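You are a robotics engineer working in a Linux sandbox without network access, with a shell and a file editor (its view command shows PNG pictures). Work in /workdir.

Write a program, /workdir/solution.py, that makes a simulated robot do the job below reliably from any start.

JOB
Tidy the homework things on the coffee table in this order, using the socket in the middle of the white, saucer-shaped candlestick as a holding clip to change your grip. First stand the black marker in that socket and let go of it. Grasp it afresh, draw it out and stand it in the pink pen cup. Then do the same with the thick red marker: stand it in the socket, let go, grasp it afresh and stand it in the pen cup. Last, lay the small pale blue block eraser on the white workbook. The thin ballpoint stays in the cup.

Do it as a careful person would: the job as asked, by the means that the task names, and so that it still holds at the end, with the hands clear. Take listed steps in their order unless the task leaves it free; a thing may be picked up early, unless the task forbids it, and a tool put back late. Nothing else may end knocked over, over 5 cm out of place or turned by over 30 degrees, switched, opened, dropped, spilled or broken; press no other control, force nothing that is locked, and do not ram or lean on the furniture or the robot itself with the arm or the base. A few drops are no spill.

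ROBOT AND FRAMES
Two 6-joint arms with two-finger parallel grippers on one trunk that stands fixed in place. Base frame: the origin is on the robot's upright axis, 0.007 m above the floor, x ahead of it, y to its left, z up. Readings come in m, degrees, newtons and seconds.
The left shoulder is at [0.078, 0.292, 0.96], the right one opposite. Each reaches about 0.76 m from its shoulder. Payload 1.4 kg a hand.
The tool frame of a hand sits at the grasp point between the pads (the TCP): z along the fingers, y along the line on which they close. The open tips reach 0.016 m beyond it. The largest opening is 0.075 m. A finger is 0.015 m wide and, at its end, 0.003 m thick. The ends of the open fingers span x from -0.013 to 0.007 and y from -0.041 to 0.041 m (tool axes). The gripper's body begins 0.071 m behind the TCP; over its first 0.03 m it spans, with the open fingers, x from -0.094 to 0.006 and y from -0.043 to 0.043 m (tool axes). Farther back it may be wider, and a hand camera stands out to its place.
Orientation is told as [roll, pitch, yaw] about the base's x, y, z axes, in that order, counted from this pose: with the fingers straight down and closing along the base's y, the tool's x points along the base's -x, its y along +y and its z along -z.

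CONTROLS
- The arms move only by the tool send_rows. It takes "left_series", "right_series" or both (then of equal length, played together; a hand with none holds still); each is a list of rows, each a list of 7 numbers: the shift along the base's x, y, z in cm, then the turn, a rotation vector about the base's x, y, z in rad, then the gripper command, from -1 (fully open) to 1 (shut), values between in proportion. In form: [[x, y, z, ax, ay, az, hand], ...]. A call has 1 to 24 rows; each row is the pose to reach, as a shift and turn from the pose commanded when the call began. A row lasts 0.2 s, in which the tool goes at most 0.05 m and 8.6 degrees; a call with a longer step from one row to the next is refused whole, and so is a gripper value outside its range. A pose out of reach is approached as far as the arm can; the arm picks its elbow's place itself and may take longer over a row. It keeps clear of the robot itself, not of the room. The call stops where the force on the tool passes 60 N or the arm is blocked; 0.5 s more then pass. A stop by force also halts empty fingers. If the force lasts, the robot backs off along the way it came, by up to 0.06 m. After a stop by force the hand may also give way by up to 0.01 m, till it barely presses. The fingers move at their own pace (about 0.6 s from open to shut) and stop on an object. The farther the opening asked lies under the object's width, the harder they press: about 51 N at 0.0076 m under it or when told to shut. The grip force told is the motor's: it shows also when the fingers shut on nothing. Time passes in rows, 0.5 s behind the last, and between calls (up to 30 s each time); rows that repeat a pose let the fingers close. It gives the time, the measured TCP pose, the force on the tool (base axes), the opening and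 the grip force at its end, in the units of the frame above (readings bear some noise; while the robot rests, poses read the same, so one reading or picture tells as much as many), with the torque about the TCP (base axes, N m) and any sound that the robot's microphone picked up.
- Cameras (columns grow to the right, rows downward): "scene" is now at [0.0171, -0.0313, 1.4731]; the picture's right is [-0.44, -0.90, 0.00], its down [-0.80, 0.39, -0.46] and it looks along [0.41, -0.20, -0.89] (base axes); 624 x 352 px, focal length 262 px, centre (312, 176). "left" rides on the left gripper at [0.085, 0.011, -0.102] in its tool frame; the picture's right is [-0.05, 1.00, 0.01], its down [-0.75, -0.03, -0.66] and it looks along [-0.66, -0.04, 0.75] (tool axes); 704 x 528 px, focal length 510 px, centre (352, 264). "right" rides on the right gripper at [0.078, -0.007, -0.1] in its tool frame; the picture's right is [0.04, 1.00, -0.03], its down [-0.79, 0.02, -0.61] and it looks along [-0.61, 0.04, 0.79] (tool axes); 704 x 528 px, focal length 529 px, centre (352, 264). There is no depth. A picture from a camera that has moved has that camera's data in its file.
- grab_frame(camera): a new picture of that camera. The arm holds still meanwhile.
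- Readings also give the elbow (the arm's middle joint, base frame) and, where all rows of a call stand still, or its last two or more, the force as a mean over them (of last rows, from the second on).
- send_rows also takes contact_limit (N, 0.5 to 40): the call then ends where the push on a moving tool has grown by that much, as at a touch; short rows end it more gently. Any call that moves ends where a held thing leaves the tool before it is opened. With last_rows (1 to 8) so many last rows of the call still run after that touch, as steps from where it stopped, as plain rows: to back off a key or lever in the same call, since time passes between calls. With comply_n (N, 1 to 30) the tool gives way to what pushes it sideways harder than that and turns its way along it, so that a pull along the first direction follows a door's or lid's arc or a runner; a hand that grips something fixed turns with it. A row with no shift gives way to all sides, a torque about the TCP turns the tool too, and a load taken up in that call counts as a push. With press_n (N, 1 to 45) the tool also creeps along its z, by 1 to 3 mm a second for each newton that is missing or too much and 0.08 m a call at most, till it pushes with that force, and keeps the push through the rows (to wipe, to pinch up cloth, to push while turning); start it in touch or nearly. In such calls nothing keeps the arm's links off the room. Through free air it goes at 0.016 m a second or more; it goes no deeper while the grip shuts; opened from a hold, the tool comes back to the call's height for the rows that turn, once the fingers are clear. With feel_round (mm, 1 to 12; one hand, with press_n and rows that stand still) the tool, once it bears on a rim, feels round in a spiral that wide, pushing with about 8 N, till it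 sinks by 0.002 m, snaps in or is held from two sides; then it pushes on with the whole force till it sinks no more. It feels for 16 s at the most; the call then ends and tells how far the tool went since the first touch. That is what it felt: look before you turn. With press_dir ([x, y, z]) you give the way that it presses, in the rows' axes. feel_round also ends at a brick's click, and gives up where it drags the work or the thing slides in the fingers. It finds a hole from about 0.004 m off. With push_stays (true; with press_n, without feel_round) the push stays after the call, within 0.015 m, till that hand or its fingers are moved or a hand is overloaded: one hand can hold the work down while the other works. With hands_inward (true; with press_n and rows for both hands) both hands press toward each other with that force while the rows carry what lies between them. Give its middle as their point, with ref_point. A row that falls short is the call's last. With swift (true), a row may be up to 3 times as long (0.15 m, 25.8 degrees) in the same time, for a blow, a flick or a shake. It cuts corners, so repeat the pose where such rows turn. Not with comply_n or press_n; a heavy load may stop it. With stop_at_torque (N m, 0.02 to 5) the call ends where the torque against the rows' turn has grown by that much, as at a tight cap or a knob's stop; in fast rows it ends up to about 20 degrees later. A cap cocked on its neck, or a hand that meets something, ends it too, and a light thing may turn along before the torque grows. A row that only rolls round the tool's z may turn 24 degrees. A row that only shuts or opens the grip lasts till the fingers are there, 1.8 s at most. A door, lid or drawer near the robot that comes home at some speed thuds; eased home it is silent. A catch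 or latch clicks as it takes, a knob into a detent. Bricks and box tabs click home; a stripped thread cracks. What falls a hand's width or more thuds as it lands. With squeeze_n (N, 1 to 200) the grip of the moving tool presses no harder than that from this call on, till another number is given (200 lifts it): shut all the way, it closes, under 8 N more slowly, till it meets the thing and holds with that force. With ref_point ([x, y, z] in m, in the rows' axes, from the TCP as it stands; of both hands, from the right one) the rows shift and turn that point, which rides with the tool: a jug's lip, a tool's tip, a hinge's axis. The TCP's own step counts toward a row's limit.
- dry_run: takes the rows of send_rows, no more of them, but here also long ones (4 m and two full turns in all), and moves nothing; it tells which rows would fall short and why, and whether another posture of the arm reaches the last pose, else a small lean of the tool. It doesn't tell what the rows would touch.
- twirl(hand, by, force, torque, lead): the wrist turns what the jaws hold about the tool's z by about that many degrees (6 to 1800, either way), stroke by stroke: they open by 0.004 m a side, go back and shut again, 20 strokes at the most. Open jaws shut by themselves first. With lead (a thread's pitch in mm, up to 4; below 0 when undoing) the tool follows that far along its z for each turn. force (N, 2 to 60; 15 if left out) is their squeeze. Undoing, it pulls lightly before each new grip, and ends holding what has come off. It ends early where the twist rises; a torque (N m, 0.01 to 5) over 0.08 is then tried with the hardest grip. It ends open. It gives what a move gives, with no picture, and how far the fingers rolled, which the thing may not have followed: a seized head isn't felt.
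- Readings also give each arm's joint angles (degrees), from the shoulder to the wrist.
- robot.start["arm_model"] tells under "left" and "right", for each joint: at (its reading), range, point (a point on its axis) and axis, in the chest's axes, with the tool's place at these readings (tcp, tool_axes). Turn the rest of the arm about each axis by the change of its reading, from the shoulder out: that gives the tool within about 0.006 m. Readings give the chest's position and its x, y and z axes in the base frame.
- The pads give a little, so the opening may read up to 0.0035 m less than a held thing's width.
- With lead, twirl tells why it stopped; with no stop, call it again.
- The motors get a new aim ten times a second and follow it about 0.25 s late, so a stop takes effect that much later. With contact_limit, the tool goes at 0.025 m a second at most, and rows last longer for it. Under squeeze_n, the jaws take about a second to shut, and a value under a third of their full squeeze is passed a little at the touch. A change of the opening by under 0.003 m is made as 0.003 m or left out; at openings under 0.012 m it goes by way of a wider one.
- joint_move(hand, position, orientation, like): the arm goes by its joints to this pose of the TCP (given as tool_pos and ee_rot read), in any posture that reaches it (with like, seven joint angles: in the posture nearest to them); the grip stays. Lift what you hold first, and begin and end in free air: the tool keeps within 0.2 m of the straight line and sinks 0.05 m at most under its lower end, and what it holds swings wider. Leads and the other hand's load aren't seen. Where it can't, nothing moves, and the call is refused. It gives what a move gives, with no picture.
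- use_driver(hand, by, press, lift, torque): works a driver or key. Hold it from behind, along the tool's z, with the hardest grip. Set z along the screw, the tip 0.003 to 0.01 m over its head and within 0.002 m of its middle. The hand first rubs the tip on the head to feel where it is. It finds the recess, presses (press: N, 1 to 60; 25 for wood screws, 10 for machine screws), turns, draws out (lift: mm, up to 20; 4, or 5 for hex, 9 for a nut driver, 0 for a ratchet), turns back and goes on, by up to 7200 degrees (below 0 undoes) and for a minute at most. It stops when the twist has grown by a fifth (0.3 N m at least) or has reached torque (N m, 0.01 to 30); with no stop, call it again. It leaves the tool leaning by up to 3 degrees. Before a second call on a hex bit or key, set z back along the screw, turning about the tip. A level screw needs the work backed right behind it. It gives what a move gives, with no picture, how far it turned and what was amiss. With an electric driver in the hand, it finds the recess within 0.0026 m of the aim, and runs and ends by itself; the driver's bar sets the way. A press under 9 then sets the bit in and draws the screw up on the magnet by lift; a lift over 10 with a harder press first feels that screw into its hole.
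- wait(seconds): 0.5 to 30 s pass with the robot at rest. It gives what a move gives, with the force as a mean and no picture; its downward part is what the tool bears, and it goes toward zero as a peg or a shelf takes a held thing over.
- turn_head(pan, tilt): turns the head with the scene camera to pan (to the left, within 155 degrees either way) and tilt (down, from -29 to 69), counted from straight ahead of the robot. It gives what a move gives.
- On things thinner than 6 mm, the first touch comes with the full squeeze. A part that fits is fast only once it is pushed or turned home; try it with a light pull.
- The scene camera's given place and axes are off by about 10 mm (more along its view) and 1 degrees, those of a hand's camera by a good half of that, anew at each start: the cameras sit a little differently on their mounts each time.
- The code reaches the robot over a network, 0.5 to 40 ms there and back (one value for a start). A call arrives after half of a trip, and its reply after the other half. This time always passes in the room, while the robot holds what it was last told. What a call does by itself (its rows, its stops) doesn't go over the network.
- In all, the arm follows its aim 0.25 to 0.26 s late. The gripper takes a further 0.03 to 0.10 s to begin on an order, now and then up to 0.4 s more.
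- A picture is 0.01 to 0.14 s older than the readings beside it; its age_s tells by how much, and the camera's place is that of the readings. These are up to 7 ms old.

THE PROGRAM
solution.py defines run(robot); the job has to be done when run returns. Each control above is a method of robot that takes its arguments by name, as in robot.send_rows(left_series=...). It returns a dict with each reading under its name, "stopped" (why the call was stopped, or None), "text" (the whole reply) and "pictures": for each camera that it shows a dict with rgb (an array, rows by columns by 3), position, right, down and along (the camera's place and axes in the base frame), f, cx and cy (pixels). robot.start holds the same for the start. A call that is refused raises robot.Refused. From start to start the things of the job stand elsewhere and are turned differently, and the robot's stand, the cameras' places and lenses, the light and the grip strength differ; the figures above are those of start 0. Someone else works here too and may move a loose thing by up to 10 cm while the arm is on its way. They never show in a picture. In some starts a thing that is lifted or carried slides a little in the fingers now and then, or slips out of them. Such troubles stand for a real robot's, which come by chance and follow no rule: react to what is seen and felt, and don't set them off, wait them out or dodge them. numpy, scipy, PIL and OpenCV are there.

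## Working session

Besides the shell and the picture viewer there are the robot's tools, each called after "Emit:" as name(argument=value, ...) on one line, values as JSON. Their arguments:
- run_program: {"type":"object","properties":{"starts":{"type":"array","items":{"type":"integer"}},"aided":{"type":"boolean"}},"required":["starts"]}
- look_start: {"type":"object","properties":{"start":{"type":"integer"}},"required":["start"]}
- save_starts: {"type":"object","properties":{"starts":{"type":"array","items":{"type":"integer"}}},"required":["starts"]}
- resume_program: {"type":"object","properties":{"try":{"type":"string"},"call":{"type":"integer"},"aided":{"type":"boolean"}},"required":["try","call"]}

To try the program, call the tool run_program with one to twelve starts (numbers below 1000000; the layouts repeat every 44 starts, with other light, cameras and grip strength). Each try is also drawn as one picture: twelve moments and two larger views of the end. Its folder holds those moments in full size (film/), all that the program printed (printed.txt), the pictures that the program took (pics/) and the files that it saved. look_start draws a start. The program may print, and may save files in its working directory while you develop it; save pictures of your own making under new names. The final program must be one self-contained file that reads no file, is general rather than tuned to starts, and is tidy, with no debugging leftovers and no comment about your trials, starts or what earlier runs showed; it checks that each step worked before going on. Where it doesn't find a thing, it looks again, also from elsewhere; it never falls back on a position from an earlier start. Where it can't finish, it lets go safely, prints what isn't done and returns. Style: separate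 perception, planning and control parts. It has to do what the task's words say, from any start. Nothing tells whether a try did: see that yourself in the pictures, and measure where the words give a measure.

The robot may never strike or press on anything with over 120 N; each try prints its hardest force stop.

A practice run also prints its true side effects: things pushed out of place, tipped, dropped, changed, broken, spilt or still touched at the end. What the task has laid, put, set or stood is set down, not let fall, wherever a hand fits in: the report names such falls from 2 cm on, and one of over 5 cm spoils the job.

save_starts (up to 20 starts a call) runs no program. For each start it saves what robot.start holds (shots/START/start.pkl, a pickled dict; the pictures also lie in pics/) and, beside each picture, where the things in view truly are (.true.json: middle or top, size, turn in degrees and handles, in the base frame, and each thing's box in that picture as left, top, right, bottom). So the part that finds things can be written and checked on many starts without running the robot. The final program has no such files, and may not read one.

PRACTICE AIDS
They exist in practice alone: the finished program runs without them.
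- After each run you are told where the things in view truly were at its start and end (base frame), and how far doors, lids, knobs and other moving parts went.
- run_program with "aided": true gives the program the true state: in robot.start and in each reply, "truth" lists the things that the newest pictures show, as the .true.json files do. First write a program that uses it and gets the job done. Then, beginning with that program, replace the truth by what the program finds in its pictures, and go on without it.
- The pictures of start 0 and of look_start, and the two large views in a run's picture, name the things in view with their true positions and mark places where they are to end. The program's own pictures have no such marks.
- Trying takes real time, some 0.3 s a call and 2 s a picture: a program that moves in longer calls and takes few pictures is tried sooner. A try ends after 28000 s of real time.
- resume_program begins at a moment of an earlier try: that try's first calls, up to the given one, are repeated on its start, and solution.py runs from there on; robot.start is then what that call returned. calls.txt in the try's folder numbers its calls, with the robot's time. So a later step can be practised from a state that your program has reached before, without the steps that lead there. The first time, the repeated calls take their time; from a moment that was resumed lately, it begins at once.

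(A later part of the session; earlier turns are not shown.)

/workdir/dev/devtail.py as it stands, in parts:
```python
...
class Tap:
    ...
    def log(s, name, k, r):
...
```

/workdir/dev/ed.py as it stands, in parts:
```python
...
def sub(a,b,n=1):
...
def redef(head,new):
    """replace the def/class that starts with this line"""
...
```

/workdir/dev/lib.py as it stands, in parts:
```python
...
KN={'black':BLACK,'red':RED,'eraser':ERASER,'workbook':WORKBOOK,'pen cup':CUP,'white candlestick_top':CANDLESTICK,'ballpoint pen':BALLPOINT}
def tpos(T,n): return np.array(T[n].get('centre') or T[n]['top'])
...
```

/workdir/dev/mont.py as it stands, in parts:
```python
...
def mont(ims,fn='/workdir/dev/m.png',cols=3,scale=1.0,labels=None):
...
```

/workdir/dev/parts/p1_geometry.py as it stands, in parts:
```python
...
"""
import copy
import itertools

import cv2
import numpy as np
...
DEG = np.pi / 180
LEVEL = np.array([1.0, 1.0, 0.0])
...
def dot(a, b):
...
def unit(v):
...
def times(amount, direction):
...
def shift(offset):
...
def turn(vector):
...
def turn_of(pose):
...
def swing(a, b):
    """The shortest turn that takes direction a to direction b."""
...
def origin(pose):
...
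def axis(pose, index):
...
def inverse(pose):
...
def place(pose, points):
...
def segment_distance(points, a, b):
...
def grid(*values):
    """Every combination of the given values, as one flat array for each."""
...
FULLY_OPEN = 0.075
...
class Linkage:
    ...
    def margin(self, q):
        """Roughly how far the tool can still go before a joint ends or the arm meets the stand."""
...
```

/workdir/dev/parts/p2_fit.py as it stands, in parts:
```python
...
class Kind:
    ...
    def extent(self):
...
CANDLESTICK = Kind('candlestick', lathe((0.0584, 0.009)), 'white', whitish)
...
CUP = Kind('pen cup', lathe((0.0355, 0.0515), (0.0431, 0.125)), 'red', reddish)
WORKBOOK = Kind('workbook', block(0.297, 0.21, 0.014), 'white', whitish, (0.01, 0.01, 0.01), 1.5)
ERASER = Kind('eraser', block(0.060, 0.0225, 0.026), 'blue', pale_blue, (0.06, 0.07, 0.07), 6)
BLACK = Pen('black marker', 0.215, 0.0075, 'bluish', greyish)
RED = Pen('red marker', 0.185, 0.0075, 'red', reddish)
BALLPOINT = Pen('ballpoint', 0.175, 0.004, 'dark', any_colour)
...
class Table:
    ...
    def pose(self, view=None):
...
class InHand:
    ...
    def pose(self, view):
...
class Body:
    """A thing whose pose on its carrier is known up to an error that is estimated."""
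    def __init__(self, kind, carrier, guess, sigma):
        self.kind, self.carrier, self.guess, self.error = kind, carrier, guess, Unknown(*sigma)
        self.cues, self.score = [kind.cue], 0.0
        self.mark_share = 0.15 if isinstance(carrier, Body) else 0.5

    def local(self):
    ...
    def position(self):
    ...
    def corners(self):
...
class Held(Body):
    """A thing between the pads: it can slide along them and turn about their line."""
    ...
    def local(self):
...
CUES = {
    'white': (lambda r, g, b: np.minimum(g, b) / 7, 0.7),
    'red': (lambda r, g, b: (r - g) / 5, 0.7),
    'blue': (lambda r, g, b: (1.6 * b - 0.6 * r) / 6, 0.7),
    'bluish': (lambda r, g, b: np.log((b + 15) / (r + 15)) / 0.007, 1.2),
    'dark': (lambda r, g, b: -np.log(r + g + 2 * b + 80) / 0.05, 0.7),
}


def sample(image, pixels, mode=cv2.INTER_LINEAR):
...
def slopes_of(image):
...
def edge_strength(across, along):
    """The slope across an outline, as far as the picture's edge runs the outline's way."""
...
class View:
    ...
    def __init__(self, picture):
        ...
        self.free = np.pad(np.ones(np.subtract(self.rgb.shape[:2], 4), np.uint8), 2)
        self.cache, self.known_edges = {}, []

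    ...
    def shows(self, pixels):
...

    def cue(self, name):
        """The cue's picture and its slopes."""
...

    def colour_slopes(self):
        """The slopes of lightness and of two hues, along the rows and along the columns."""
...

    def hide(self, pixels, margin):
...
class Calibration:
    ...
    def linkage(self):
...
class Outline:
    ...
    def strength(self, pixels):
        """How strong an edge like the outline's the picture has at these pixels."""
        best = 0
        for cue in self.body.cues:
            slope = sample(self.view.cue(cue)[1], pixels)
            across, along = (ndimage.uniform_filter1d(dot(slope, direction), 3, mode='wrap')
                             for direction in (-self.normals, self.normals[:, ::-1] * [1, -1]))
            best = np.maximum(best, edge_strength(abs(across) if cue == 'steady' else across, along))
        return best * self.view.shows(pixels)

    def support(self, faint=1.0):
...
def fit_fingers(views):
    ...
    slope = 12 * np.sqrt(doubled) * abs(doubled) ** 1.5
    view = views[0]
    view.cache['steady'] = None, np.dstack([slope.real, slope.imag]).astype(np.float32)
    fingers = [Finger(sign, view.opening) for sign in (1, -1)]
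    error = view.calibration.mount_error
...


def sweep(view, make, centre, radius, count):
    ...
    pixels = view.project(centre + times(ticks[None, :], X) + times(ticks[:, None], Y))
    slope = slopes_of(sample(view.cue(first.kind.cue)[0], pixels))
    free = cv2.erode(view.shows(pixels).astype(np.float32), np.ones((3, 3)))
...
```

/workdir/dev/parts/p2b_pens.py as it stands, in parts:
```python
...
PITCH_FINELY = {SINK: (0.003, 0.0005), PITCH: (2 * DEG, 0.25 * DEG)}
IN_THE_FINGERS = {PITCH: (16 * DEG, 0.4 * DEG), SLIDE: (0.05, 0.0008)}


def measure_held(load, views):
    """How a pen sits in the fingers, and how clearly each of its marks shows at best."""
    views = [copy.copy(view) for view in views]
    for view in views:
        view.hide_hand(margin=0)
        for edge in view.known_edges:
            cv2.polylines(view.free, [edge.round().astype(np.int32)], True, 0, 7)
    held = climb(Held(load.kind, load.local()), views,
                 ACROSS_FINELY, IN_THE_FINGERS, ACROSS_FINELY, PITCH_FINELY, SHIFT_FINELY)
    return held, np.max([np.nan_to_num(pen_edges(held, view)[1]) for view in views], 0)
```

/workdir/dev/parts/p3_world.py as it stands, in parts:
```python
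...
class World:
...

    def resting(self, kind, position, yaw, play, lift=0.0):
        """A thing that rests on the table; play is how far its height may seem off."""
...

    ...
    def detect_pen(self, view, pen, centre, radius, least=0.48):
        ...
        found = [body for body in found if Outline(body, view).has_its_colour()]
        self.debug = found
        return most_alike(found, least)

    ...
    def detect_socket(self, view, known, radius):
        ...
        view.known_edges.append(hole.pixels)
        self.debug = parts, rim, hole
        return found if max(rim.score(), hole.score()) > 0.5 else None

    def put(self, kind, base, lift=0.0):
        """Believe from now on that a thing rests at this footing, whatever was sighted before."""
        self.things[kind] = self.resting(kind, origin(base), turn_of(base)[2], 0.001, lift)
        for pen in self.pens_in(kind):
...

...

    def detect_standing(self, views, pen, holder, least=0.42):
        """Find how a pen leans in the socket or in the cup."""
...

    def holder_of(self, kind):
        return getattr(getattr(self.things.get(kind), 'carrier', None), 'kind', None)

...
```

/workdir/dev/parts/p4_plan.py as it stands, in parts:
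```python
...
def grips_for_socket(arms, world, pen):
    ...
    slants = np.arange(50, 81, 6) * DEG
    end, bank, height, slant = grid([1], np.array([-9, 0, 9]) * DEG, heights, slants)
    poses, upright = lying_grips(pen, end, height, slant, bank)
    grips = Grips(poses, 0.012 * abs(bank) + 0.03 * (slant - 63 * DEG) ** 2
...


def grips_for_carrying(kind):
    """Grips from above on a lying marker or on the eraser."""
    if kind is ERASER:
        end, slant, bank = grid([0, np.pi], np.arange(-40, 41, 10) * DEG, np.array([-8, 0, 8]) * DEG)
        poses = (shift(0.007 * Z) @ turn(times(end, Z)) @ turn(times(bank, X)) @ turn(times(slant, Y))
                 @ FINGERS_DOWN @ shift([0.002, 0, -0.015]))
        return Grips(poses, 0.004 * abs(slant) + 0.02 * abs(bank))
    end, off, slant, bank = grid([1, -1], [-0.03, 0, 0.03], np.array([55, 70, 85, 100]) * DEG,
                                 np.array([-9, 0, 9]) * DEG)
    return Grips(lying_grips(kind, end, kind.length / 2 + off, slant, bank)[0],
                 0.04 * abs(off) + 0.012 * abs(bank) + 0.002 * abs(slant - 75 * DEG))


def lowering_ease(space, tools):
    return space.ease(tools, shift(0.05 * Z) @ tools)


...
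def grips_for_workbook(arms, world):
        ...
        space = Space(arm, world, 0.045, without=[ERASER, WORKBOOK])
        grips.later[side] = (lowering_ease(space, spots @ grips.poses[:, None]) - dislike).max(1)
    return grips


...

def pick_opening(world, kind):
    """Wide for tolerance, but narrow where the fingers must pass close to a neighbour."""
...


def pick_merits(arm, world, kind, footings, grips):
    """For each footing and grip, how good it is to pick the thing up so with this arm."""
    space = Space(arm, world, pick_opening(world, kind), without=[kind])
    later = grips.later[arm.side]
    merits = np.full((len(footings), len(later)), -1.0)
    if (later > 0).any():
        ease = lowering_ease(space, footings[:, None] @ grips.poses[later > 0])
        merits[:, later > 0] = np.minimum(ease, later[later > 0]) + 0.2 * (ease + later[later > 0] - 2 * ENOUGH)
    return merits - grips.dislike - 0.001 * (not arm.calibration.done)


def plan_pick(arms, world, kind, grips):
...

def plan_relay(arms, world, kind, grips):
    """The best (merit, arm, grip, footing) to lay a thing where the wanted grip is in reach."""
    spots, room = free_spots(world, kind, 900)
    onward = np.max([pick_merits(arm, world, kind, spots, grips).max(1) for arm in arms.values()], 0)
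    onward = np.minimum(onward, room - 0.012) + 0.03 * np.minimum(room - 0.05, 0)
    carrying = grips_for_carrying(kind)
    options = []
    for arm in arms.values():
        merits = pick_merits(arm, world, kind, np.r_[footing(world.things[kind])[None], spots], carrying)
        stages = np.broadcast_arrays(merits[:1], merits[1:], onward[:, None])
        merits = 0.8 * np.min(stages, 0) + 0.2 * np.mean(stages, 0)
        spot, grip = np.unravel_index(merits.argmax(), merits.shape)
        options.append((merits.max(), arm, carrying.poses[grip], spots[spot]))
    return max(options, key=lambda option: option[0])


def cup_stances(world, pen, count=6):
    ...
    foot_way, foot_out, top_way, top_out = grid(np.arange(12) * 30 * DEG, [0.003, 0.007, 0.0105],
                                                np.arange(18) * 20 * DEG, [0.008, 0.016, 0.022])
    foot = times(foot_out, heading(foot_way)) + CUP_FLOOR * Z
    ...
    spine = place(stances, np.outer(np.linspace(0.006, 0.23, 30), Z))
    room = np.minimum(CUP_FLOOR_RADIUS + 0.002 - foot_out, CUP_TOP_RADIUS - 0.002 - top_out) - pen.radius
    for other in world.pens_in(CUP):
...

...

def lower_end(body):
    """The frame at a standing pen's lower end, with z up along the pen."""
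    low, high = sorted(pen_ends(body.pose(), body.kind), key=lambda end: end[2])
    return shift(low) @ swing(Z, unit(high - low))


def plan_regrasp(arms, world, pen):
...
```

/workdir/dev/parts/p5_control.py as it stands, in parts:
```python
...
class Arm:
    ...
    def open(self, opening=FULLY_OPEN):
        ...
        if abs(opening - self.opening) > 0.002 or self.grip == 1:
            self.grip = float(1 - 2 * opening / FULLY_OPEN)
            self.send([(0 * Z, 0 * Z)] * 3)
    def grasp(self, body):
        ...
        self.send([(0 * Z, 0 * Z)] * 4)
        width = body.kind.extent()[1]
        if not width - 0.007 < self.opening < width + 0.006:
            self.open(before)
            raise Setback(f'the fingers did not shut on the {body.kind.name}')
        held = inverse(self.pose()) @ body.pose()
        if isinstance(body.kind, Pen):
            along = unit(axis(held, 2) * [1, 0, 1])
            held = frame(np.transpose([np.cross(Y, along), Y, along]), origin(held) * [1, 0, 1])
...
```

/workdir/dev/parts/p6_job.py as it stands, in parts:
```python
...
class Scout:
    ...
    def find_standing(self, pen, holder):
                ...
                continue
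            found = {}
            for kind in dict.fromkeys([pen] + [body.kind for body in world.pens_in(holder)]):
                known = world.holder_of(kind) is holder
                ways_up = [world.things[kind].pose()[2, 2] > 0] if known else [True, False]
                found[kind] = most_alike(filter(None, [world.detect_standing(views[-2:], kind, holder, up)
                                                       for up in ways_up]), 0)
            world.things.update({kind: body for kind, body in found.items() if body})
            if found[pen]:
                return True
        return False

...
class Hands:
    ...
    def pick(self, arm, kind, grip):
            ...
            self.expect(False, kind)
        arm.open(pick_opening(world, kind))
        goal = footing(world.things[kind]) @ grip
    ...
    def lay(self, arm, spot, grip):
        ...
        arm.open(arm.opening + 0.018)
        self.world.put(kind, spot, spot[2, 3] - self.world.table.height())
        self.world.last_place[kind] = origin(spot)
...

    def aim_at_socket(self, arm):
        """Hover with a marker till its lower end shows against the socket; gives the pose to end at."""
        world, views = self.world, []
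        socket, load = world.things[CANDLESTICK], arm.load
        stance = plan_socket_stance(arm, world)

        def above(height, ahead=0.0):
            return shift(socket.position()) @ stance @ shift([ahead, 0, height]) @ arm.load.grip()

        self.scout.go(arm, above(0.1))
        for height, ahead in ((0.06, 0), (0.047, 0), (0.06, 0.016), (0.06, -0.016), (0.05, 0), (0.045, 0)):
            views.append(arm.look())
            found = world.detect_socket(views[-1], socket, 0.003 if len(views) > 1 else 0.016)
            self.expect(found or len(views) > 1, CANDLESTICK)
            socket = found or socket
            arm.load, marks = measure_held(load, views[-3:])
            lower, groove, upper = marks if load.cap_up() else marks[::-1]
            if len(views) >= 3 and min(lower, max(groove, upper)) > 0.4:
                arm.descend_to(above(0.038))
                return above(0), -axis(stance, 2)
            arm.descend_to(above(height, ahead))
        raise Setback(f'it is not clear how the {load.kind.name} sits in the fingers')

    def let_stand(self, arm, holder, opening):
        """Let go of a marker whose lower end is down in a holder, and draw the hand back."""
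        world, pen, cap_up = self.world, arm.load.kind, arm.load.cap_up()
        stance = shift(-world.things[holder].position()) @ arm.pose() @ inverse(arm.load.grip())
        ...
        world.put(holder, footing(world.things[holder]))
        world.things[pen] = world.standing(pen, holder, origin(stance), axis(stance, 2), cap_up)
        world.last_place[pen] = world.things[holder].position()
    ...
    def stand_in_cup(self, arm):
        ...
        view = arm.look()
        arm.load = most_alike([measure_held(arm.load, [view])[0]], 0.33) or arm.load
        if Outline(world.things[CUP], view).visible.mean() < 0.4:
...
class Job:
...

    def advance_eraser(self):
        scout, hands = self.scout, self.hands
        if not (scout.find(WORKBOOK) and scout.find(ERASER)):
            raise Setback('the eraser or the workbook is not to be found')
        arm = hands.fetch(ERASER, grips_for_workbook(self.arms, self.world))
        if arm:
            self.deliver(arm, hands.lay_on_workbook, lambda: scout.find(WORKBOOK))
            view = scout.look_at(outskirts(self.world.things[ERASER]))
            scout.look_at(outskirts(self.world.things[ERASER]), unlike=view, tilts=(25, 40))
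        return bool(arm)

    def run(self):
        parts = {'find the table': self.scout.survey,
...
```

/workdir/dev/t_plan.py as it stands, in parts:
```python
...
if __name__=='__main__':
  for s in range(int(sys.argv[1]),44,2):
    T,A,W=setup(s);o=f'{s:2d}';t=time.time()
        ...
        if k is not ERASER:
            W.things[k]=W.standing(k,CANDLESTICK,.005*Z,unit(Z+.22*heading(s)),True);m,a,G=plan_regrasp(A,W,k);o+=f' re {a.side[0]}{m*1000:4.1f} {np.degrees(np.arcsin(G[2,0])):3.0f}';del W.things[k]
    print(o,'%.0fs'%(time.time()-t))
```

View /workdir/dev/m.png

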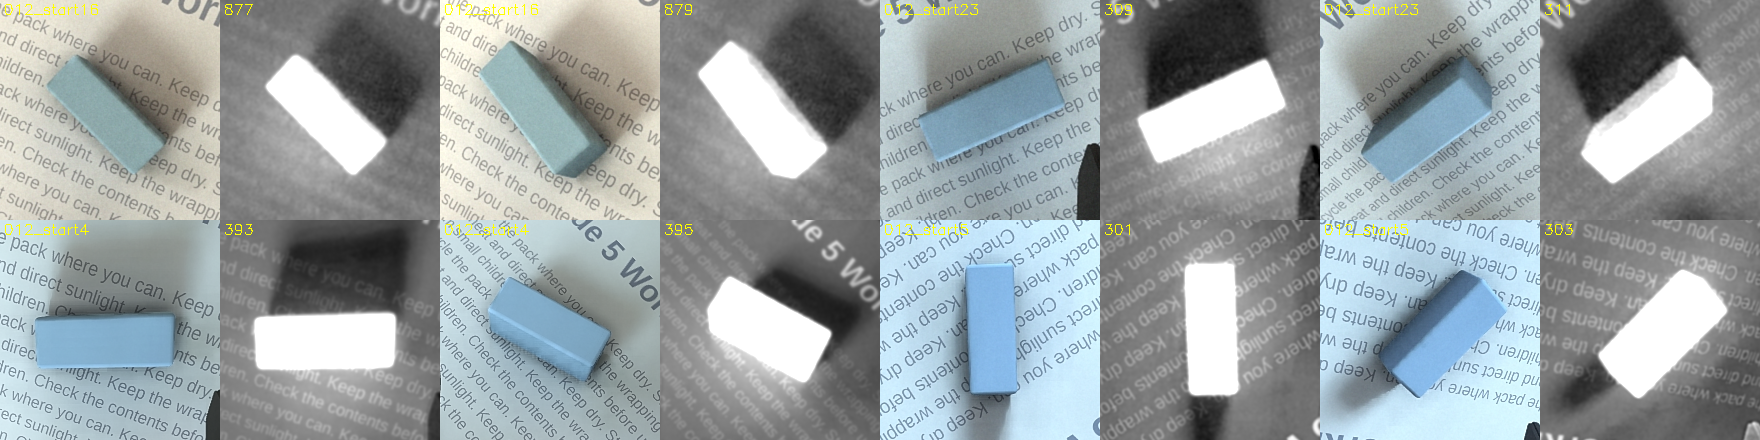

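```bash
cd /workdir/dev && cat > e7.py <<'EOF'
from ed import *
# ---- caches
sub("import copy\nimport itertools\n","import copy\nimport functools\nimport itertools\n")
sub("self.cache, self.known_edges = {}, []","self.known_edges = []")
redef("    def cue(self, name):",'''
    @functools.lru_cache(maxsize=16)
    def cue(self, name):
        """The cue's picture and its slopes."""
        function, blur = CUES[name]
        image = cv2.GaussianBlur(function(*cv2.split(self.rgb.astype(np.float32))), (0, 0), blur)
        return image, slopes_of(image)
''')
redef("    def colour_slopes(self):",'''
    @functools.lru_cache(maxsize=6)
    def colour_slopes(self):
        """The slopes of lightness and of two hues, along the rows and along the columns."""
        r, g, b = cv2.split(np.log(self.rgb.astype(np.float32) + 18))
        parts = ((r + g + b) / 0.11, 0.6), ((r - g) / 0.05, 1.0), ((b - r) / 0.02, 1.2)
        image = np.dstack([cv2.GaussianBlur(part, (0, 0), blur) for part, blur in parts])
        return [np.ascontiguousarray(slopes) for slopes in np.dsplit(slopes_of(image), 2)]

    def duplicate(self):
        """The same view with a mask of its own."""
        view = copy.copy(self)
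        view.free = self.free.copy()
        return view
''')
sub('''    view = views[0]
    view.cache['steady'] = None, np.dstack([slope.real, slope.imag]).astype(np.float32)
''','''    steady = np.dstack([slope.real, slope.imag]).astype(np.float32)
    view = views[0].duplicate()
    view.cue = lambda name: (None, steady)
''')
sub('''        best = 0
        for cue in self.body.cues:
            slope = sample(self.view.cue(cue)[1], pixels)
            across, along = (ndimage.uniform_filter1d(dot(slope, direction), 3, mode='wrap')
                             for direction in (-self.normals, self.normals[:, ::-1] * [1, -1]))
            best = np.maximum(best, edge_strength(abs(across) if cue == 'steady' else across, along))
        return best * self.view.shows(pixels)
''','''        cue = self.body.cue
        slope = sample(self.view.cue(cue)[1], pixels)
        across, along = (ndimage.uniform_filter1d(dot(slope, direction), 3, mode='wrap')
                         for direction in (-self.normals, self.normals[:, ::-1] * [1, -1]))
        return edge_strength(abs(across) if cue == 'steady' else across, along) * self.view.shows(pixels)
''')
sub("self.cues, self.score = [kind.cue], 0.0","self.cue, self.score = kind.cue, 0.0")
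sub("view.cue(first.kind.cue)","view.cue(first.cue)")
sub('''    'dark': (lambda r, g, b: -np.log(r + g + 2 * b + 80) / 0.05, 0.7),
}
''','''    'blue on white': (lambda r, g, b: np.log((b + 15) / (r + 15)) / 0.02, 0.9),
    'dark': (lambda r, g, b: -np.log(r + g + 2 * b + 80) / 0.05, 0.7),
}
CUE_ON_PAPER = {'blue': 'blue on white', 'bluish': 'dark', 'red': 'red'}
''')
# ---- support
redef("    def resting(",'''
    def on_workbook(self, points):
        if WORKBOOK not in self.things:
            return False
        offsets = place(inverse(footing(self.things[WORKBOOK])), np.atleast_2d(points))
        return bool(np.all(abs(offsets[:, :2]) < WORKBOOK.extent()[:2] / 2))

    def resting(self, kind, position, yaw, play, lift=0.0):
        """A thing that rests on the table or the workbook; play is how far its height may seem off."""
        on_paper = kind in (BLACK, RED, ERASER) and self.on_workbook(position)
        lift = lift + on_paper * WORKBOOK.extent()[2]
        guess = shift(position * LEVEL + lift * Z) @ turn(yaw * Z) @ kind.rest
        if isinstance(kind, Pen):
            sigma = [play, 0.03, 0.03, 0.2, 0.7 * DEG, 0]
        else:
            sigma = [0.03, 0.03, play, 3 * play, 3 * play, 0.2 * (len(kind.yaws) > 1)]
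        body = Body(kind, self.table, guess, sigma)
        if on_paper:
            body.cue = CUE_ON_PAPER[kind.cue]
        return body
''')
sub("def put(self, kind, base, lift=0.0):","def put(self, kind, base):")
sub("turn_of(base)[2], 0.001, lift)","turn_of(base)[2], 0.001)")
sub("self.world.put(kind, spot, spot[2, 3] - self.world.table.height())","self.world.put(kind, spot)")
sub("        self.debug = parts, rim, hole\n","")
sub("        self.debug = found\n","")
sub("def detect_standing(self, views, pen, holder, least=0.42):","def detect_standing(self, views, pen, holder, least=0.53):")
# ---- held
redef("def measure_held(",'''
def measure_held(load, views):
    """How a pen sits in the fingers: as it was grasped, unless it is plainly seen to have slid."""
    views = [view.duplicate() for view in views]
    for view in views:
        view.hide_hand(margin=0)
        for edge in view.known_edges:
            cv2.polylines(view.free, [edge.round().astype(np.int32)], True, 0, 7)
    steady = climb(Held(load.kind, load.local()), views, ACROSS_FINELY, SETTLED, ACROSS_FINELY)
    slid = climb(Held(load.kind, load.local()), views,
                 ACROSS_FINELY, IN_THE_FINGERS, ACROSS_FINELY, PITCH_FINELY, SHIFT_FINELY)
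    return slid if slid.score > steady.score + 0.08 and lower_end_clearness(slid, views) > 0.4 else steady


def lower_end_clearness(body, views):
    return max(np.nan_to_num(pen_edges(body, view)[1][0]) for view in views)
''')
sub("IN_THE_FINGERS = ","SETTLED = {PITCH: (1.2 * DEG, 0.2 * DEG), SLIDE: (0.003, 0.001)}\nIN_THE_FINGERS = ")
# ---- planner
sub('''    end, bank, height, slant = grid([1], np.array([-9, 0, 9]) * DEG, heights, slants)
    poses, upright = lying_grips(pen, end, height, slant, bank)''','''    bank, height, slant = grid(np.array([-9, 0, 9]) * DEG, heights, slants)
    poses, upright = lying_grips(pen, 1, height, slant, bank)''')
sub('''        end, slant, bank = grid([0, np.pi], np.arange(-40, 41, 10) * DEG, np.array([-8, 0, 8]) * DEG)
        poses = (shift(0.007 * Z) @ turn(times(end, Z)) @ turn(times(bank, X)) @ turn(times(slant, Y))
                 @ FINGERS_DOWN @ shift([0.002, 0, -0.015]))
        return Grips(poses, 0.004 * abs(slant) + 0.02 * abs(bank))''','''        end, off, slant, bank = grid([0, np.pi], [-0.014, 0, 0.014], np.arange(-48, 49, 12) * DEG,
                                     np.arange(-18, 19, 9) * DEG)
        poses = (shift(0.007 * Z + times(off, X)) @ turn(times(end, Z)) @ turn(times(bank, X))
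                 @ turn(times(slant, Y)) @ FINGERS_DOWN @ shift([0.002, 0, -0.015]))
        return Grips(poses, 0.15 * abs(off) + 0.004 * abs(slant) + 0.016 * abs(bank))''')
sub("grips.later[side] = (lowering_ease(space, spots @ grips.poses[:, None]) - dislike).max(1)","grips.later[side] = (lowering_ease(space, spots[::5] @ grips.poses[:, None]) - dislike[::5]).max(1)")
redef("def plan_relay(",'''
def plan_relay(arms, world, kind, grips):
    """The best (merit, arm, grip, footing) to lay a thing on its way to where the wanted grip is in reach."""
    spots, room = free_spots(world, kind, 250 if kind is ERASER else 900)
    carrying = grips_for_carrying(kind)
    here, there = (np.array([pick_merits(arm, world, kind, footings, carrying) for arm in arms.values()])
                   for footings in (footing(world.things[kind])[None], spots))
    there = np.minimum(there, room[:, None] - 0.012)
    onward = np.max([pick_merits(arm, world, kind, spots, grips) for arm in arms.values()], (0, 2))[:, None]
    second_leg = np.minimum(there, np.minimum(there, onward).max(1, keepdims=True)).max((0, 2))[:, None]
    onward = np.maximum(onward, second_leg - 0.005) + 0.03 * np.minimum(room[:, None] - 0.05, 0)
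    stages = np.broadcast_arrays(here, there, onward)
    merits = 0.8 * np.min(stages, 0) + 0.2 * np.mean(stages, 0)
    side, spot, grip = np.unravel_index(merits.argmax(), merits.shape)
    return merits.max(), list(arms.values())[side], carrying.poses[grip], spots[spot]
''')
redef("def lower_end(body)",'''
def lower_end(body):
    """The frame at a standing pen's lower end, with z up along the pen."""
    low, high = pen_ends(body.pose(), body.kind)
    return shift(low) @ swing(Z, unit(high - low))
''')
sub("CUP_TOP_RADIUS - 0.002 - top_out","CUP_TOP_RADIUS - 0.01 - top_out")
sub("[0.008, 0.016, 0.022])","[0.005, 0.011, 0.017])")
# ---- job
sub('''            found = {}
            for kind in dict.fromkeys([pen] + [body.kind for body in world.pens_in(holder)]):
                known = world.holder_of(kind) is holder
                ways_up = [world.things[kind].pose()[2, 2] > 0] if known else [True, False]
                found[kind] = most_alike(filter(None, [world.detect_standing(views[-2:], kind, holder, up)
                                                       for up in ways_up]), 0)
            world.things.update({kind: body for kind, body in found.items() if body})
            if found[pen]:
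                return True
''','''            if pen in world.sight_standing(views[-2:], pen, holder):
                return True
''')
sub("    def holder_of(self, kind):",'''    def sight_standing(self, views, pen, holder):
        """Update the pens believed to be in a holder, and this one; gives those that are seen."""
        views, seen = [view.duplicate() for view in views], []
        for kind in (BLACK, RED, BALLPOINT):
            found = (kind is pen or self.holder_of(kind) is holder) and self.detect_standing(views, kind, holder)
            if found:
                self.things[kind] = found
                seen.append(kind)
                for view in views:
                    view.hide(Outline(found, view).pixels, margin=2)
        return seen

    def holder_of(self, kind):''')
redef("    def aim_at_socket(",'''
    def aim_at_socket(self, arm):
        """Hover with a marker and look at its lower end and the socket; gives the pose to end at."""
        world, views = self.world, []
        socket, load = world.things[CANDLESTICK], arm.load
        stance = plan_socket_stance(arm, world)

        def above(height, beyond=0.0):
            away = -unit(axis(stance @ load.grip(), 0) * LEVEL)
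            return shift(socket.position() + beyond * away) @ stance @ shift(height * Z) @ arm.load.grip()

        self.scout.go(arm, above(0.1))
        for height, beyond in ((0.065, 0.008), (0.045, 0), (0.038, 0)):
            views.append(arm.look())
            seen = socket is not world.things[CANDLESTICK]
            found = world.detect_socket(views[-1], socket, 0.003 if seen else 0.016)
            self.expect(found or seen or len(views) != 2, CANDLESTICK)
            socket = found or socket
            arm.load = measure_held(load, views)
            arm.descend_to(above(height, beyond))
        return above(0), -axis(stance, 2)
''')
sub("world, pen, cap_up = self.world, arm.load.kind, arm.load.cap_up()","world, pen = self.world, arm.load.kind")
sub("origin(stance), axis(stance, 2), cap_up)","origin(stance), axis(stance, 2))")
sub("arm.load = most_alike([measure_held(arm.load, [view])[0]], 0.33) or arm.load","arm.load = measure_held(arm.load, [view])")
redef("    def advance_eraser(",'''
    def advance_eraser(self):
        scout, hands, world = self.scout, self.hands, self.world
        if not (scout.find(WORKBOOK) and scout.find(ERASER)):
            raise Setback('the eraser or the workbook is not to be found')
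        if world.on_workbook(world.things[ERASER].corners()):
            return True
        arm = hands.fetch(ERASER, grips_for_workbook(self.arms, world))
        if arm:
            self.deliver(arm, hands.lay_on_workbook, lambda: scout.find(WORKBOOK))
        return False
''')
EOF
python3 e7.py; sed -i 's/unit(Z+.22\*heading(s)),True)/unit(Z+.22*heading(s)))/' t_plan.py; export OMP_NUM_THREADS=1; (python3 t_plan.py 0 > o0 &  python3 t_plan.py 1 > o1; wait); sort -n o0 o1
```

```text
 0 | l 11.0  62             re l 9.0  10 | l  7.4  61             re l 9.0  10 | r  6.4  54             1s
 1 | r  5.5  50             re l 9.8  10 | r -1.8  49 relay r10.8 re l 9.8  10 | r  9.3  66             2s
 2 | l -0.9  61 relay r 9.0 re l 3.0 -40 | l 10.6  62             re l 3.0 -40 | r  8.5  54             1s
 3 | r 11.0  62             re r 9.4   0 | r 10.6  56             re r 9.3   0 | r  9.3  66             1s
 4 | l 11.0  62             re l 8.2  20 | l  7.4  61             re l 3.3 -25 | r  9.3  66             1s
 5 | l 11.0  62             re l 9.7   0 | l 11.0  62             re l 9.7   0 | r-86.1  72 relay l11.0 2s
 6 | l 11.0  62             re l 9.2  10 | l 11.0  62             re l 9.2  10 | r  6.3  54             1s
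 7 | l -7.4  77 relay r 7.2 re l 9.8  10 | l-36.7  72 relay r10.6 re l 9.8  10 3s
 8 | l  8.7  61             re l 3.0 -40 | l-54.4  61 relay r10.3 re l 3.0 -40 | r  8.5  54             2s
 9 | l 11.0  62             re l 9.9  10 | l 11.0  62             re l 9.9  10 | r  9.3  66             1s
10 | l  6.8  55             re r 2.8 -55 | l  8.4  56             re r 2.8 -55 | r  9.3  66             1s
11 | l 11.0  62             re l 9.8  10 | l 11.0  62             re l 9.8  10 | l  1.4  53 relay l 2.1 3s
12 | l 11.0  62             re l 9.3   0 | l 10.8  68             re l 9.3   0 | r-20.2  72 relay l 8.8 2s
13 | r-120.3  77 relay l 5.7 re r 9.8  10 | r-145.2  77 relay r-25.1 re r 9.8  10 | l-80.2  90 relay r 4.0 5s
14 | l 11.0  62             re l 8.1  20 | l 11.0  62             re l 4.2  20 | r-84.1  75 relay l 8.8 2s
15 | l 11.0  62             re l 9.8  10 | l 11.0  62             re l 9.8  10 | l  5.0  54             1s
16 | l  8.7  61             re l 3.1 -40 | l-27.5  61 relay r10.2 re l 3.1 -40 | r-33.2  60 relay l 7.0 2s
17 | l-24.0  72 relay r 9.6 re l 9.7   0 | l-68.4  66 relay r 7.5 re l 9.6  10 | r 11.0  90             4s
18 | l 11.0  62             re l 4.0  32 | l 11.0  62             re l 3.3 -25 | r  3.1  54 relay l 4.1 1s
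19 | l 10.8  68             re l 9.8   0 | l  9.2  68             re l 9.8   0 | r  6.8  64             1s
20 | l 11.0  62             re l 9.2  10 | l 11.0  62             re l 9.2  10 | r-14.1  41 relay l 9.4 2s
21 | l 10.8  68             re l 9.8  10 | l 10.8  68             re l 9.8  10 | l -3.3  68 relay l11.0 2s
22 | l 11.0  62             re l 9.9  10 | l 11.0  62             re l 9.9  10 | r-85.6  72 relay l 9.5 2s
23 | r 11.0  62             re r 9.8   0 | r 10.6  56             re r 9.8   0 | r 11.0  90             1s
24 | l  7.4  61             re l 7.9  20 | l 11.0  62             re l 4.5  32 | r-34.5  60 relay l 8.8 2s
25 | l 11.0  62             re l 9.2  10 | l 11.0  62             re l 9.2  10 | r-20.4  60 relay l11.0 2s
26 | l  8.7  61             re l 3.0 -40 | l  6.8  61             re l 3.0 -40 | r  8.5  54             1s
27 | r  5.3  50             re l 9.8  10 | l  5.3  72             re l 9.8  10 | r 11.0  90             1s
28 | l 11.0  62             re l 9.4  10 | l  9.4  62             re l 8.3  20 | r  7.6  75             1s
29 | l-16.2  77 relay r10.2 re l 9.8  10 | l  9.9  74             re l 9.8  10 | r 11.0  90             3s
30 | l 11.0  62             re l 9.7   0 | l 11.0  62             re l 9.7   0 | l  0.1  54 relay l 9.5 2s
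31 | l  2.9  66 relay r10.3 re l 6.0  56 | l  7.4  61             re l 3.4 -25 | r  9.3  66             2s
32 | r-123.0  77 relay l 3.6 re r 9.9  10 | r-131.2  77 relay l 1.8 re r 9.9  10 | l-80.2  90 relay r-0.8 4s
33 | r 11.0  62             re r 9.0  10 | r 11.0  62             re r 8.9  10 | r 11.0  90             1s
34 | l  9.9  74             re l 9.8  10 | l  9.9  74             re l 9.8  10 | r-87.1  64 relay l11.0 2s
35 | l 11.0  62             re l 8.2  20 | l 11.0  62             re l 4.7  32 | r-80.6  90 relay l 9.5 1s
36 | l 11.0  62             re l 9.8  10 | l 11.0  62             re l 9.8  10 | l  1.5  54 relay l 8.7 2s
37 | l 11.0  62             re l 3.1 -40 | l 11.0  62             re l 3.1 -40 | r  5.4  72             1s
38 | l 11.0  62             re l 9.8   0 | l 11.0  62             re l 9.8   0 | l  6.4  54             1s
39 | l  8.4  55             re l 3.0 -40 | l  1.9  61 relay r 9.5 re l 3.0 -40 | r  8.5  54             1s
40 | l 10.4  68             re l 9.8  10 | l 10.4  68             re l 9.8  10 | r  3.9  53 relay l 6.7 2s
41 | l  8.7  56             re l 3.1 -40 | l  9.8  56             re l 3.1 -40 | r  3.7  54 relay l 5.6 1s
42 | r  8.2  50             re l 9.4  10 | r  6.0  49             re r 9.2   0 | r -6.5  41 relay r-5.3 2s
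43 | l  7.0  66             re l 9.7   0 | l 11.0  62             re l 9.8   0 | r-13.2  72 relay l10.3 2s
```

```bash
cd /workdir/dev && cat > t_x.py <<'EOF'
from t_plan import *
ims=[]
for s in (13,32,42,11):
    T,A,W=setup(s);ims.append(tr.start(s)['pictures']['scene']['rgb'])
    print(s,'h',W.table.height(),{n:(tpos(T,n)[:2].round(3).tolist(),T[n]['yaw']) for n in list(KN)+['coffee table'] if n in T})
    if s in (13,32):
      for k in (BLACK,RED,ERASER):
        m,a,G=plan_pick(A,W,k,grips_for_carrying(k));print('  carry',k.name,m*1e3,a.side,G[:3,2]*10,G[:3,3]*1e3)
mont(ims,cols=2,scale=1.4,labels=[13,32,42,11])
EOF
python3 t_x.py
```

```text
13 h 0.441 {'black': ([0.562, 0.018], 87.0), 'red': ([0.563, -0.052], 87.0), 'eraser': ([0.574, -0.199], 5.0), 'workbook': ([0.381, 0.268], 6.0), 'pen cup': ([0.391, -0.08], 128.0), 'white candlestick_top': ([0.381, -0.23], -132.0), 'ballpoint pen': ([0.376, -0.093], 127.0), 'coffee table': ([0.389, -0.112], 85.0)}
  carry black marker 5.73380506075386 left [ 5.7 -1.3 -8.1] [-34.8   1.3  15.5]
  carry red marker -30.317744920671167 right [ 5.7  1.3 -8.1] [-4.8 -1.3 15.5]
  carry eraser 5.356297955365865 right [ 0.   3.1 -9.5] [-2.  -4.6 21.3]
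32 h 0.44 {'black': ([0.537, 0.084], 94.0), 'red': ([0.551, 0.062], 94.0), 'eraser': ([0.566, -0.078], 132.0), 'workbook': ([0.354, 0.33], -175.0), 'pen cup': ([0.356, -0.02], -159.0), 'white candlestick_top': ([0.408, -0.157], -176.0), 'ballpoint pen': ([0.363, -0.038], -160.0), 'coffee table': ([0.39, -0.018], 92.0)}
  carry black marker 10.301868299202269 left [ 5.7 -0.  -8.2] [-4.8  0.  15.6]
  carry red marker 6.836375037835175 left [ 5.7 -1.3 -8.1] [-4.8  1.3 15.5]
  carry eraser 8.486725877128166 right [ 5.9  0.  -8.1] [-10.4   0.   18. ]
42 h 0.439 {'black': ([0.262, -0.211], -94.0), 'red': ([0.263, -0.142], -94.0), 'eraser': ([0.367, -0.096], -52.0), 'workbook': ([0.481, -0.451], -35.0), 'pen cup': ([0.447, -0.109], -59.0), 'white candlestick_top': ([0.438, 0.055], -4.0), 'ballpoint pen': ([0.463, -0.098], -60.0), 'coffee table': ([0.436, -0.085], -96.0)}
11 h 0.449 {'black': ([0.287, 0.138], -86.0), 'red': ([0.273, 0.16], -86.0), 'eraser': ([0.35, 0.259], 112.0), 'workbook': ([0.47, -0.067], -172.0), 'pen cup': ([0.448, 0.223], -86.0), 'white candlestick_top': ([0.415, 0.381], 4.0), 'ballpoint pen': ([0.467, 0.225], -86.0), 'coffee table': ([0.434, 0.242], -87.0)}
```

View /workdir/dev/m.png

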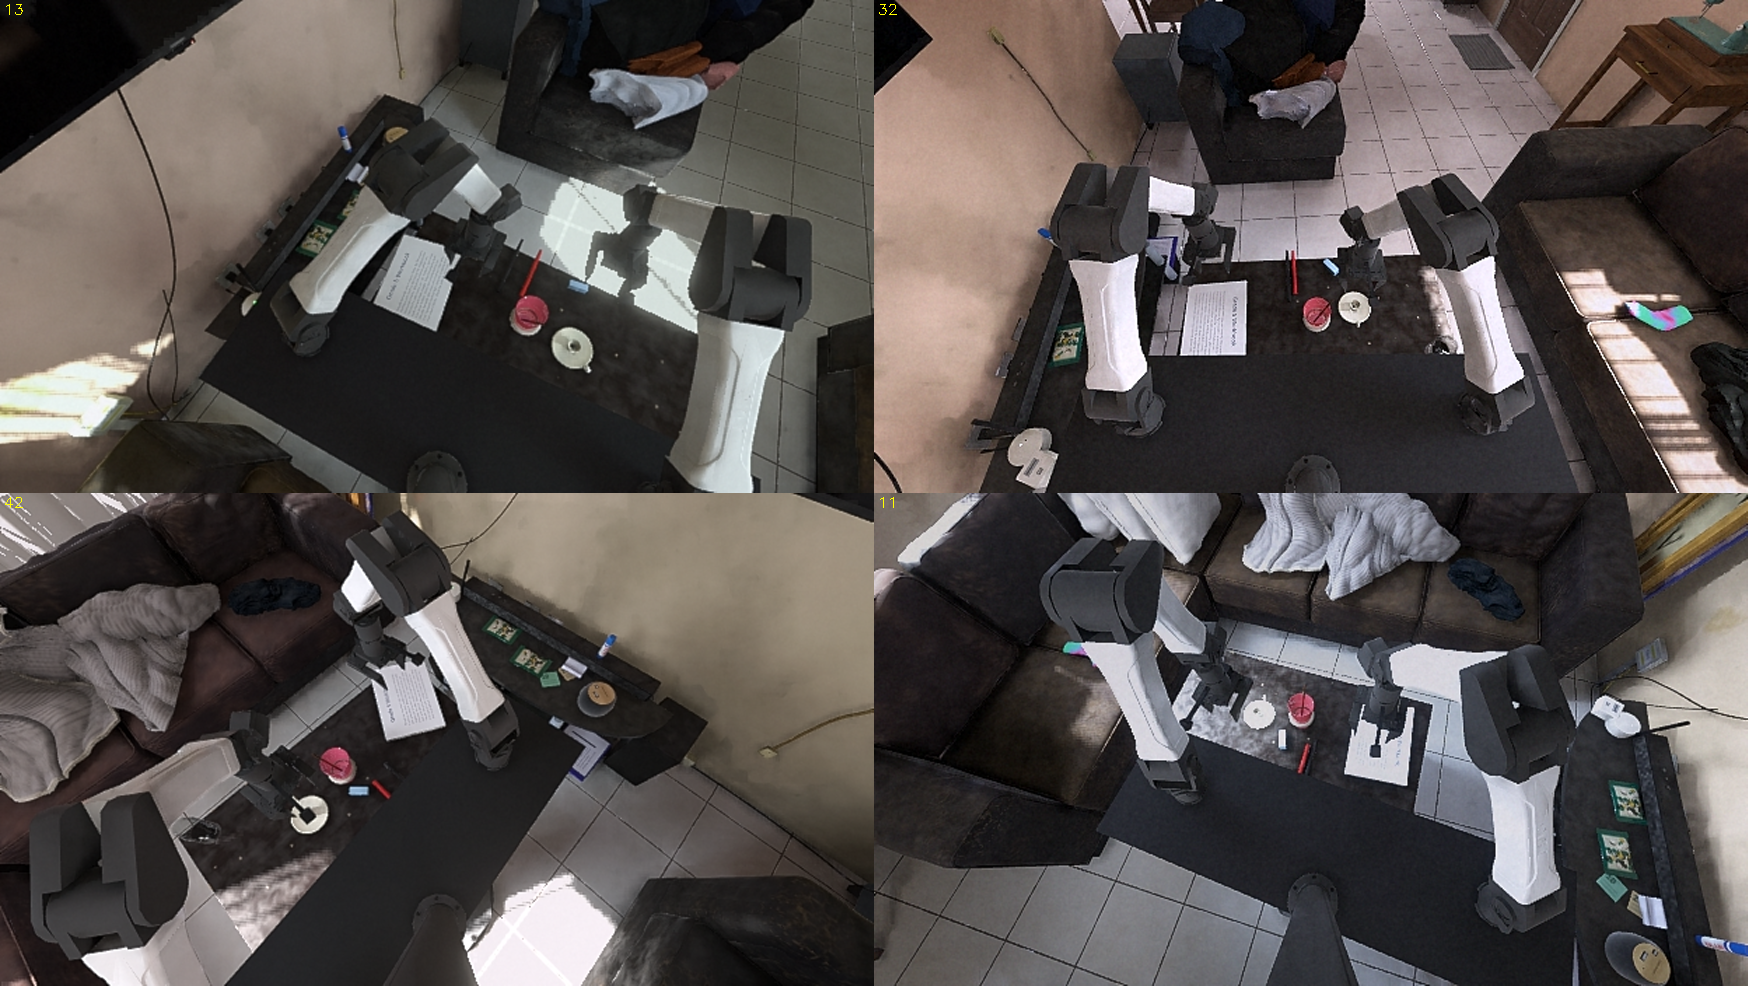

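```bash
cd /workdir/dev && cat > e8.py <<'EOF'
from ed import *
redef("def grips_for_carrying(",'''
def grips_for_carrying(kind):
    """Grips from above on a lying marker, or on the eraser by its sides or by its ends."""
    if kind is ERASER:
        way, slant, bank = grid(np.arange(8), np.arange(-48, 49, 12) * DEG, np.arange(-18, 19, 9) * DEG)
        yaw, off = np.c_[grid([0, np.pi], [-0.014, 0, 0.014]), grid([-np.pi / 2, np.pi / 2], 0)][:, way]
        by_ends = way >= 6
        bank = np.where(by_ends, 0.4 * bank, bank)
        poses = (shift(0.007 * Z + times(off, X)) @ turn(times(yaw, Z)) @ turn(times(bank, X))
                 @ turn(times(slant, Y)) @ FINGERS_DOWN @ shift([0.002, 0, -0.015]))
        return Grips(poses, 0.15 * abs(off) + 0.004 * abs(slant) + 0.016 * abs(bank) + 0.003 * by_ends)
    end, off, slant, bank = grid([1, -1], [-0.04, -0.02, 0, 0.03], np.array([55, 65, 75, 85, 100]) * DEG,
                                 np.array([-17, -9, 0, 9, 17]) * DEG)
    return Grips(lying_grips(kind, end, kind.length / 2 + off, slant, bank)[0],
                 0.04 * abs(off) + 0.07 * bank ** 2 + 0.002 * abs(slant - 75 * DEG))
''')
redef("def pick_opening(",'''
def pick_opening(world, kind, grip):
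    """Wide for tolerance, but narrow where the fingers lean sideways or pass close to a neighbour."""
    if kind is ERASER:
        return np.where(abs(grip[..., 0, 1]) > 0.5, FULLY_OPEN, 0.045)
    middle = world.things[kind].position()
    gap = min(segment_distance(middle, a, b) - radius for a, b, radius in world.capsules([kind]))
    return np.maximum(np.minimum(2 * gap - 0.014, 0.036 - 0.05 * abs(grip[..., 2, 1])), 0.023).round(3)
''')
redef("def pick_merits(",'''
def pick_merits(arm, world, kind, footings, grips):
    """For each footing and grip, how good it is to pick the thing up so with this arm."""
    later, openings = grips.later[arm.side], pick_opening(world, kind, grips.poses)
    merits = np.full((len(footings), len(later)), -1.0)
    for opening in np.unique(openings[later > 0]):
        these = (later > 0) & (openings == opening)
        ease = lowering_ease(Space(arm, world, opening, without=[kind]), footings[:, None] @ grips.poses[these])
        merits[:, these] = np.minimum(ease, later[these]) + 0.2 * (ease + later[these] - 2 * ENOUGH)
    return merits - grips.dislike - 0.001 * (not arm.calibration.done)
''')
sub("arm.open(pick_opening(world, kind))","arm.open(pick_opening(world, kind, grip))")
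sub("self.grip = float(1 - 2 * opening / FULLY_OPEN)","self.grip = float(max(-1, 1 - 2 * opening / FULLY_OPEN))")
sub('''        width = body.kind.extent()[1]
''','''        held = inverse(self.pose()) @ body.pose()
        width = body.kind.extent()[abs(held[1, :3]).argmax()]
''')
sub('''        held = inverse(self.pose()) @ body.pose()
        if isinstance''','''        if isinstance''')
sub("250 if kind is ERASER else 900","250 if kind is ERASER else 700")
EOF
python3 e8.py; sed -i 's/for s in range(int(sys.argv\[1\]),44,2):/for s in (range(int(sys.argv[1]),44,2) if len(sys.argv)==2 else map(int,sys.argv[1:])):/' t_plan.py; python3 t_plan.py 13 32 42 11 18 41 31; python3 t_x.py | grep carry
```

```text
13 | r-120.3  77 relay l 6.1 re r 9.8  10 | r-145.2  77 relay r-25.1 re r 9.8  10 | l-80.2  90 relay r 3.7 6s
32 | r-123.0  77 relay l 3.9 re r 9.9  10 | r-131.2  77 relay l 3.5 re r 9.9  10 | l-80.2  90 relay r-0.2 6s
42 | r  8.2  50             re l 9.4  10 | r  6.5  49             re r 9.2   0 | r -6.5  41 relay r-5.3 3s
11 | l 11.0  62             re l 9.8  10 | l 11.0  62             re l 9.8  10 | l  1.4  53 relay l 5.6 3s
18 | l 11.0  62             re l 4.0  32 | l 11.0  62             re l 3.3 -25 | r  3.1  54 relay l 4.1 1s
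41 | l  8.7  56             re l 3.1 -40 | l  9.8  56             re l 3.1 -40 | r  3.7  54 relay l 5.5 1s
31 | l  2.9  66 relay r10.2 re l 6.0  56 | l  8.2  61             re l 3.4 -25 | r  9.3  66             2s
  carry black marker 6.642465314910248 left [ 5.7 -1.3 -8.1] [-34.8   1.3  15.5]
  carry red marker -30.15997009870793 right [ 5.7  1.3 -8.1] [-4.8 -1.3 15.5]
  carry eraser 5.356297955365865 right [ 0.   3.1 -9.5] [-2.  -4.6 21.3]
  carry black marker 10.301868299202269 left [ 5.7 -0.  -8.2] [-4.8  0.  15.6]
  carry red marker 6.994149859798412 left [ 5.7 -1.3 -8.1] [-4.8  1.3 15.5]
  carry eraser 8.486725877128166 right [ 5.9  0.  -8.1] [-10.4   0.   18. ]
```

```bash
cd /workdir/dev && cat > t_x.py <<'EOF'
from t_plan import *
def show(A,W,k,P,lab,op,n=6):
  for a in A.values():
    sp=Space(a,W,op,without=[k]);q=a.joints_for(footing(W.things[k])@P);m=sp.linkage.margin(q);c=sp.clearance(q)
    for i in np.argsort(-np.minimum(2*m,c))[:n]: print(a.side,lab[i],'margin %.1f clear %.1f'%(m[i]*1e3,c[i]*1e3),q[i]/DEG)
T,A,W=setup(13);del W.things[BLACK];W.things[BALLPOINT]=W.standing(BALLPOINT,CUP,0*Z,Z)
g=grid([1,-1],np.arange(-.05,.06,.01),np.arange(30,120,5)*DEG,np.arange(-30,31,5)*DEG)
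show(A,W,RED,lying_grips(RED,g[0],RED.length/2+g[1],g[2],g[3])[0],np.transpose(g)*[1,1e3,1/DEG,1/DEG],.025)
T,A,W=setup(42);del W.things[BLACK],W.things[RED];W.things[BALLPOINT]=W.standing(BALLPOINT,CUP,0*Z,Z)
for ys,offs,op in (([0,np.pi],[-.02,-.01,0,.01,.02],.04),([-np.pi/2,np.pi/2],0,.075)):
  yaw,off,slant,bank=g=grid(ys,offs,np.arange(-60,61,5)*DEG,np.arange(-30,31,5)*DEG)
  show(A,W,ERASER,shift(0.007*Z+times(off,X))@turn(times(yaw,Z))@turn(times(bank,X))@turn(times(slant,Y))@FINGERS_DOWN@shift([0.002,0,-0.015]),np.transpose(g)*[1/DEG,1e3,1/DEG,1/DEG],op,4)
EOF
python3 t_x.py
```

```text
left [-1. 50. 55. 30.] margin -2.6 clear -4.2 [-34.  118.6  20.8  -3.3  -3.6 -42.3]
left [-1. 50. 55. 25.] margin -1.3 clear -7.3 [-35.3 118.3  18.4   2.1   0.4 -40.4]
left [-1. 50. 50. 30.] margin 2.8 clear -9.0 [-35.3 117.4  27.  -12.    0.8 -43.3]
left [-1. 50. 50. 25.] margin 6.4 clear -11.1 [-36.6 116.5  25.7  -7.3   4.6 -41.2]
left [-1. 50. 45. 30.] margin 1.3 clear -13.1 [-36.7 117.7  30.1 -19.    5.3 -44.1]
left [-1. 50. 50. 20.] margin 5.8 clear -13.4 [-38.  116.7  22.6  -1.7   8.4 -39.2]
right [ -1. -20.  40. -15.] margin -3.9 clear -10.4 [ 27.8 118.9  23.7 -11.8 -14.1  31.4]
right [ -1. -20.  40. -20.] margin -4.0 clear -11.0 [ 26.5 118.9  25.8 -15.9 -10.4  34. ]
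right [ -1. -20.  45. -15.] margin -3.6 clear -12.9 [ 26.7 118.8  19.5  -3.3 -10.7  31.5]
right [ -1. -20.  45. -20.] margin -1.7 clear -13.4 [ 25.3 118.4  22.6  -8.1  -6.8  33.8]
right [ -1. -20.  45. -25.] margin -4.0 clear -13.9 [ 23.9 118.9  24.  -12.1  -2.8  36.3]
right [ -1. -20.  40. -25.] margin -7.4 clear -11.6 [ 25.1 119.7  26.6 -19.5  -6.8  36.7]
left [  0.  20. -10.  15.] margin 10.6 clear 12.7 [-56.6 105.3  36.2  23.2  -9.5  85.3]
left [  0.  20. -15.  15.] margin 19.7 clear 12.3 [-54.5 105.1  36.7  23.  -15.1  87.3]
left [  0.  10. -10.  15.] margin 15.3 clear 11.8 [-55.3 105.2  36.4  23.3  -9.9  86.6]
left [ 0.  0.  0. 20.] margin 7.5 clear 11.5 [-58.3 104.6  42.1  13.9   1.4  83.8]
right [180.  20. -40.  -5.] margin 50.7 clear 14.1 [ 35.7 101.3  94.1 -54.8  -1.9  -4.6]
right [180.  20. -35. -10.] margin 74.3 clear 12.6 [ 39.1  98.5  92.8 -45.8  -8.3  -4.6]
right [180.  10. -40. -10.] margin 56.2 clear 12.2 [ 38.9 101.2  91.9 -52.7  -7.8  -5.4]
right [180.  20. -40. -10.] margin 50.4 clear 12.2 [ 38.9 101.7  93.6 -55.   -7.8  -5.4]
left [ 90.   0. -45.  10.] margin 11.4 clear 8.1 [-56.8 104.9  58.1 -27.3   9.9   3.1]
left [ 90.   0. -40.  15.] margin 6.7 clear 5.9 [-58.8 104.4  53.8 -17.3  15.2   3.9]
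left [ 90.   0. -45.   5.] margin 20.5 clear 3.0 [-54.9 104.4  58.9 -27.7   5.    1. ]
left [ 90.   0. -45.  15.] margin 1.3 clear 5.5 [-58.8 105.7  56.8 -26.7  14.8   5.3]
right [-90.   0.  25.  -5.] margin 38.9 clear 17.1 [ 52.4 103.4  56.2  22.7 -24.7 -74.1]
right [-90.   0.  25. -10.] margin 38.3 clear 13.7 [ 53.  102.3  61.9  13.6 -25.9 -73.4]
right [-90.   0.  30.  -5.] margin 13.5 clear 13.6 [ 54.3 106.8  50.   28.2 -29.3 -71.2]
right [-90.   0.  20. -10.] margin 49.9 clear 13.4 [ 50.9  99.8  66.8   8.9 -21.  -76.3]
```

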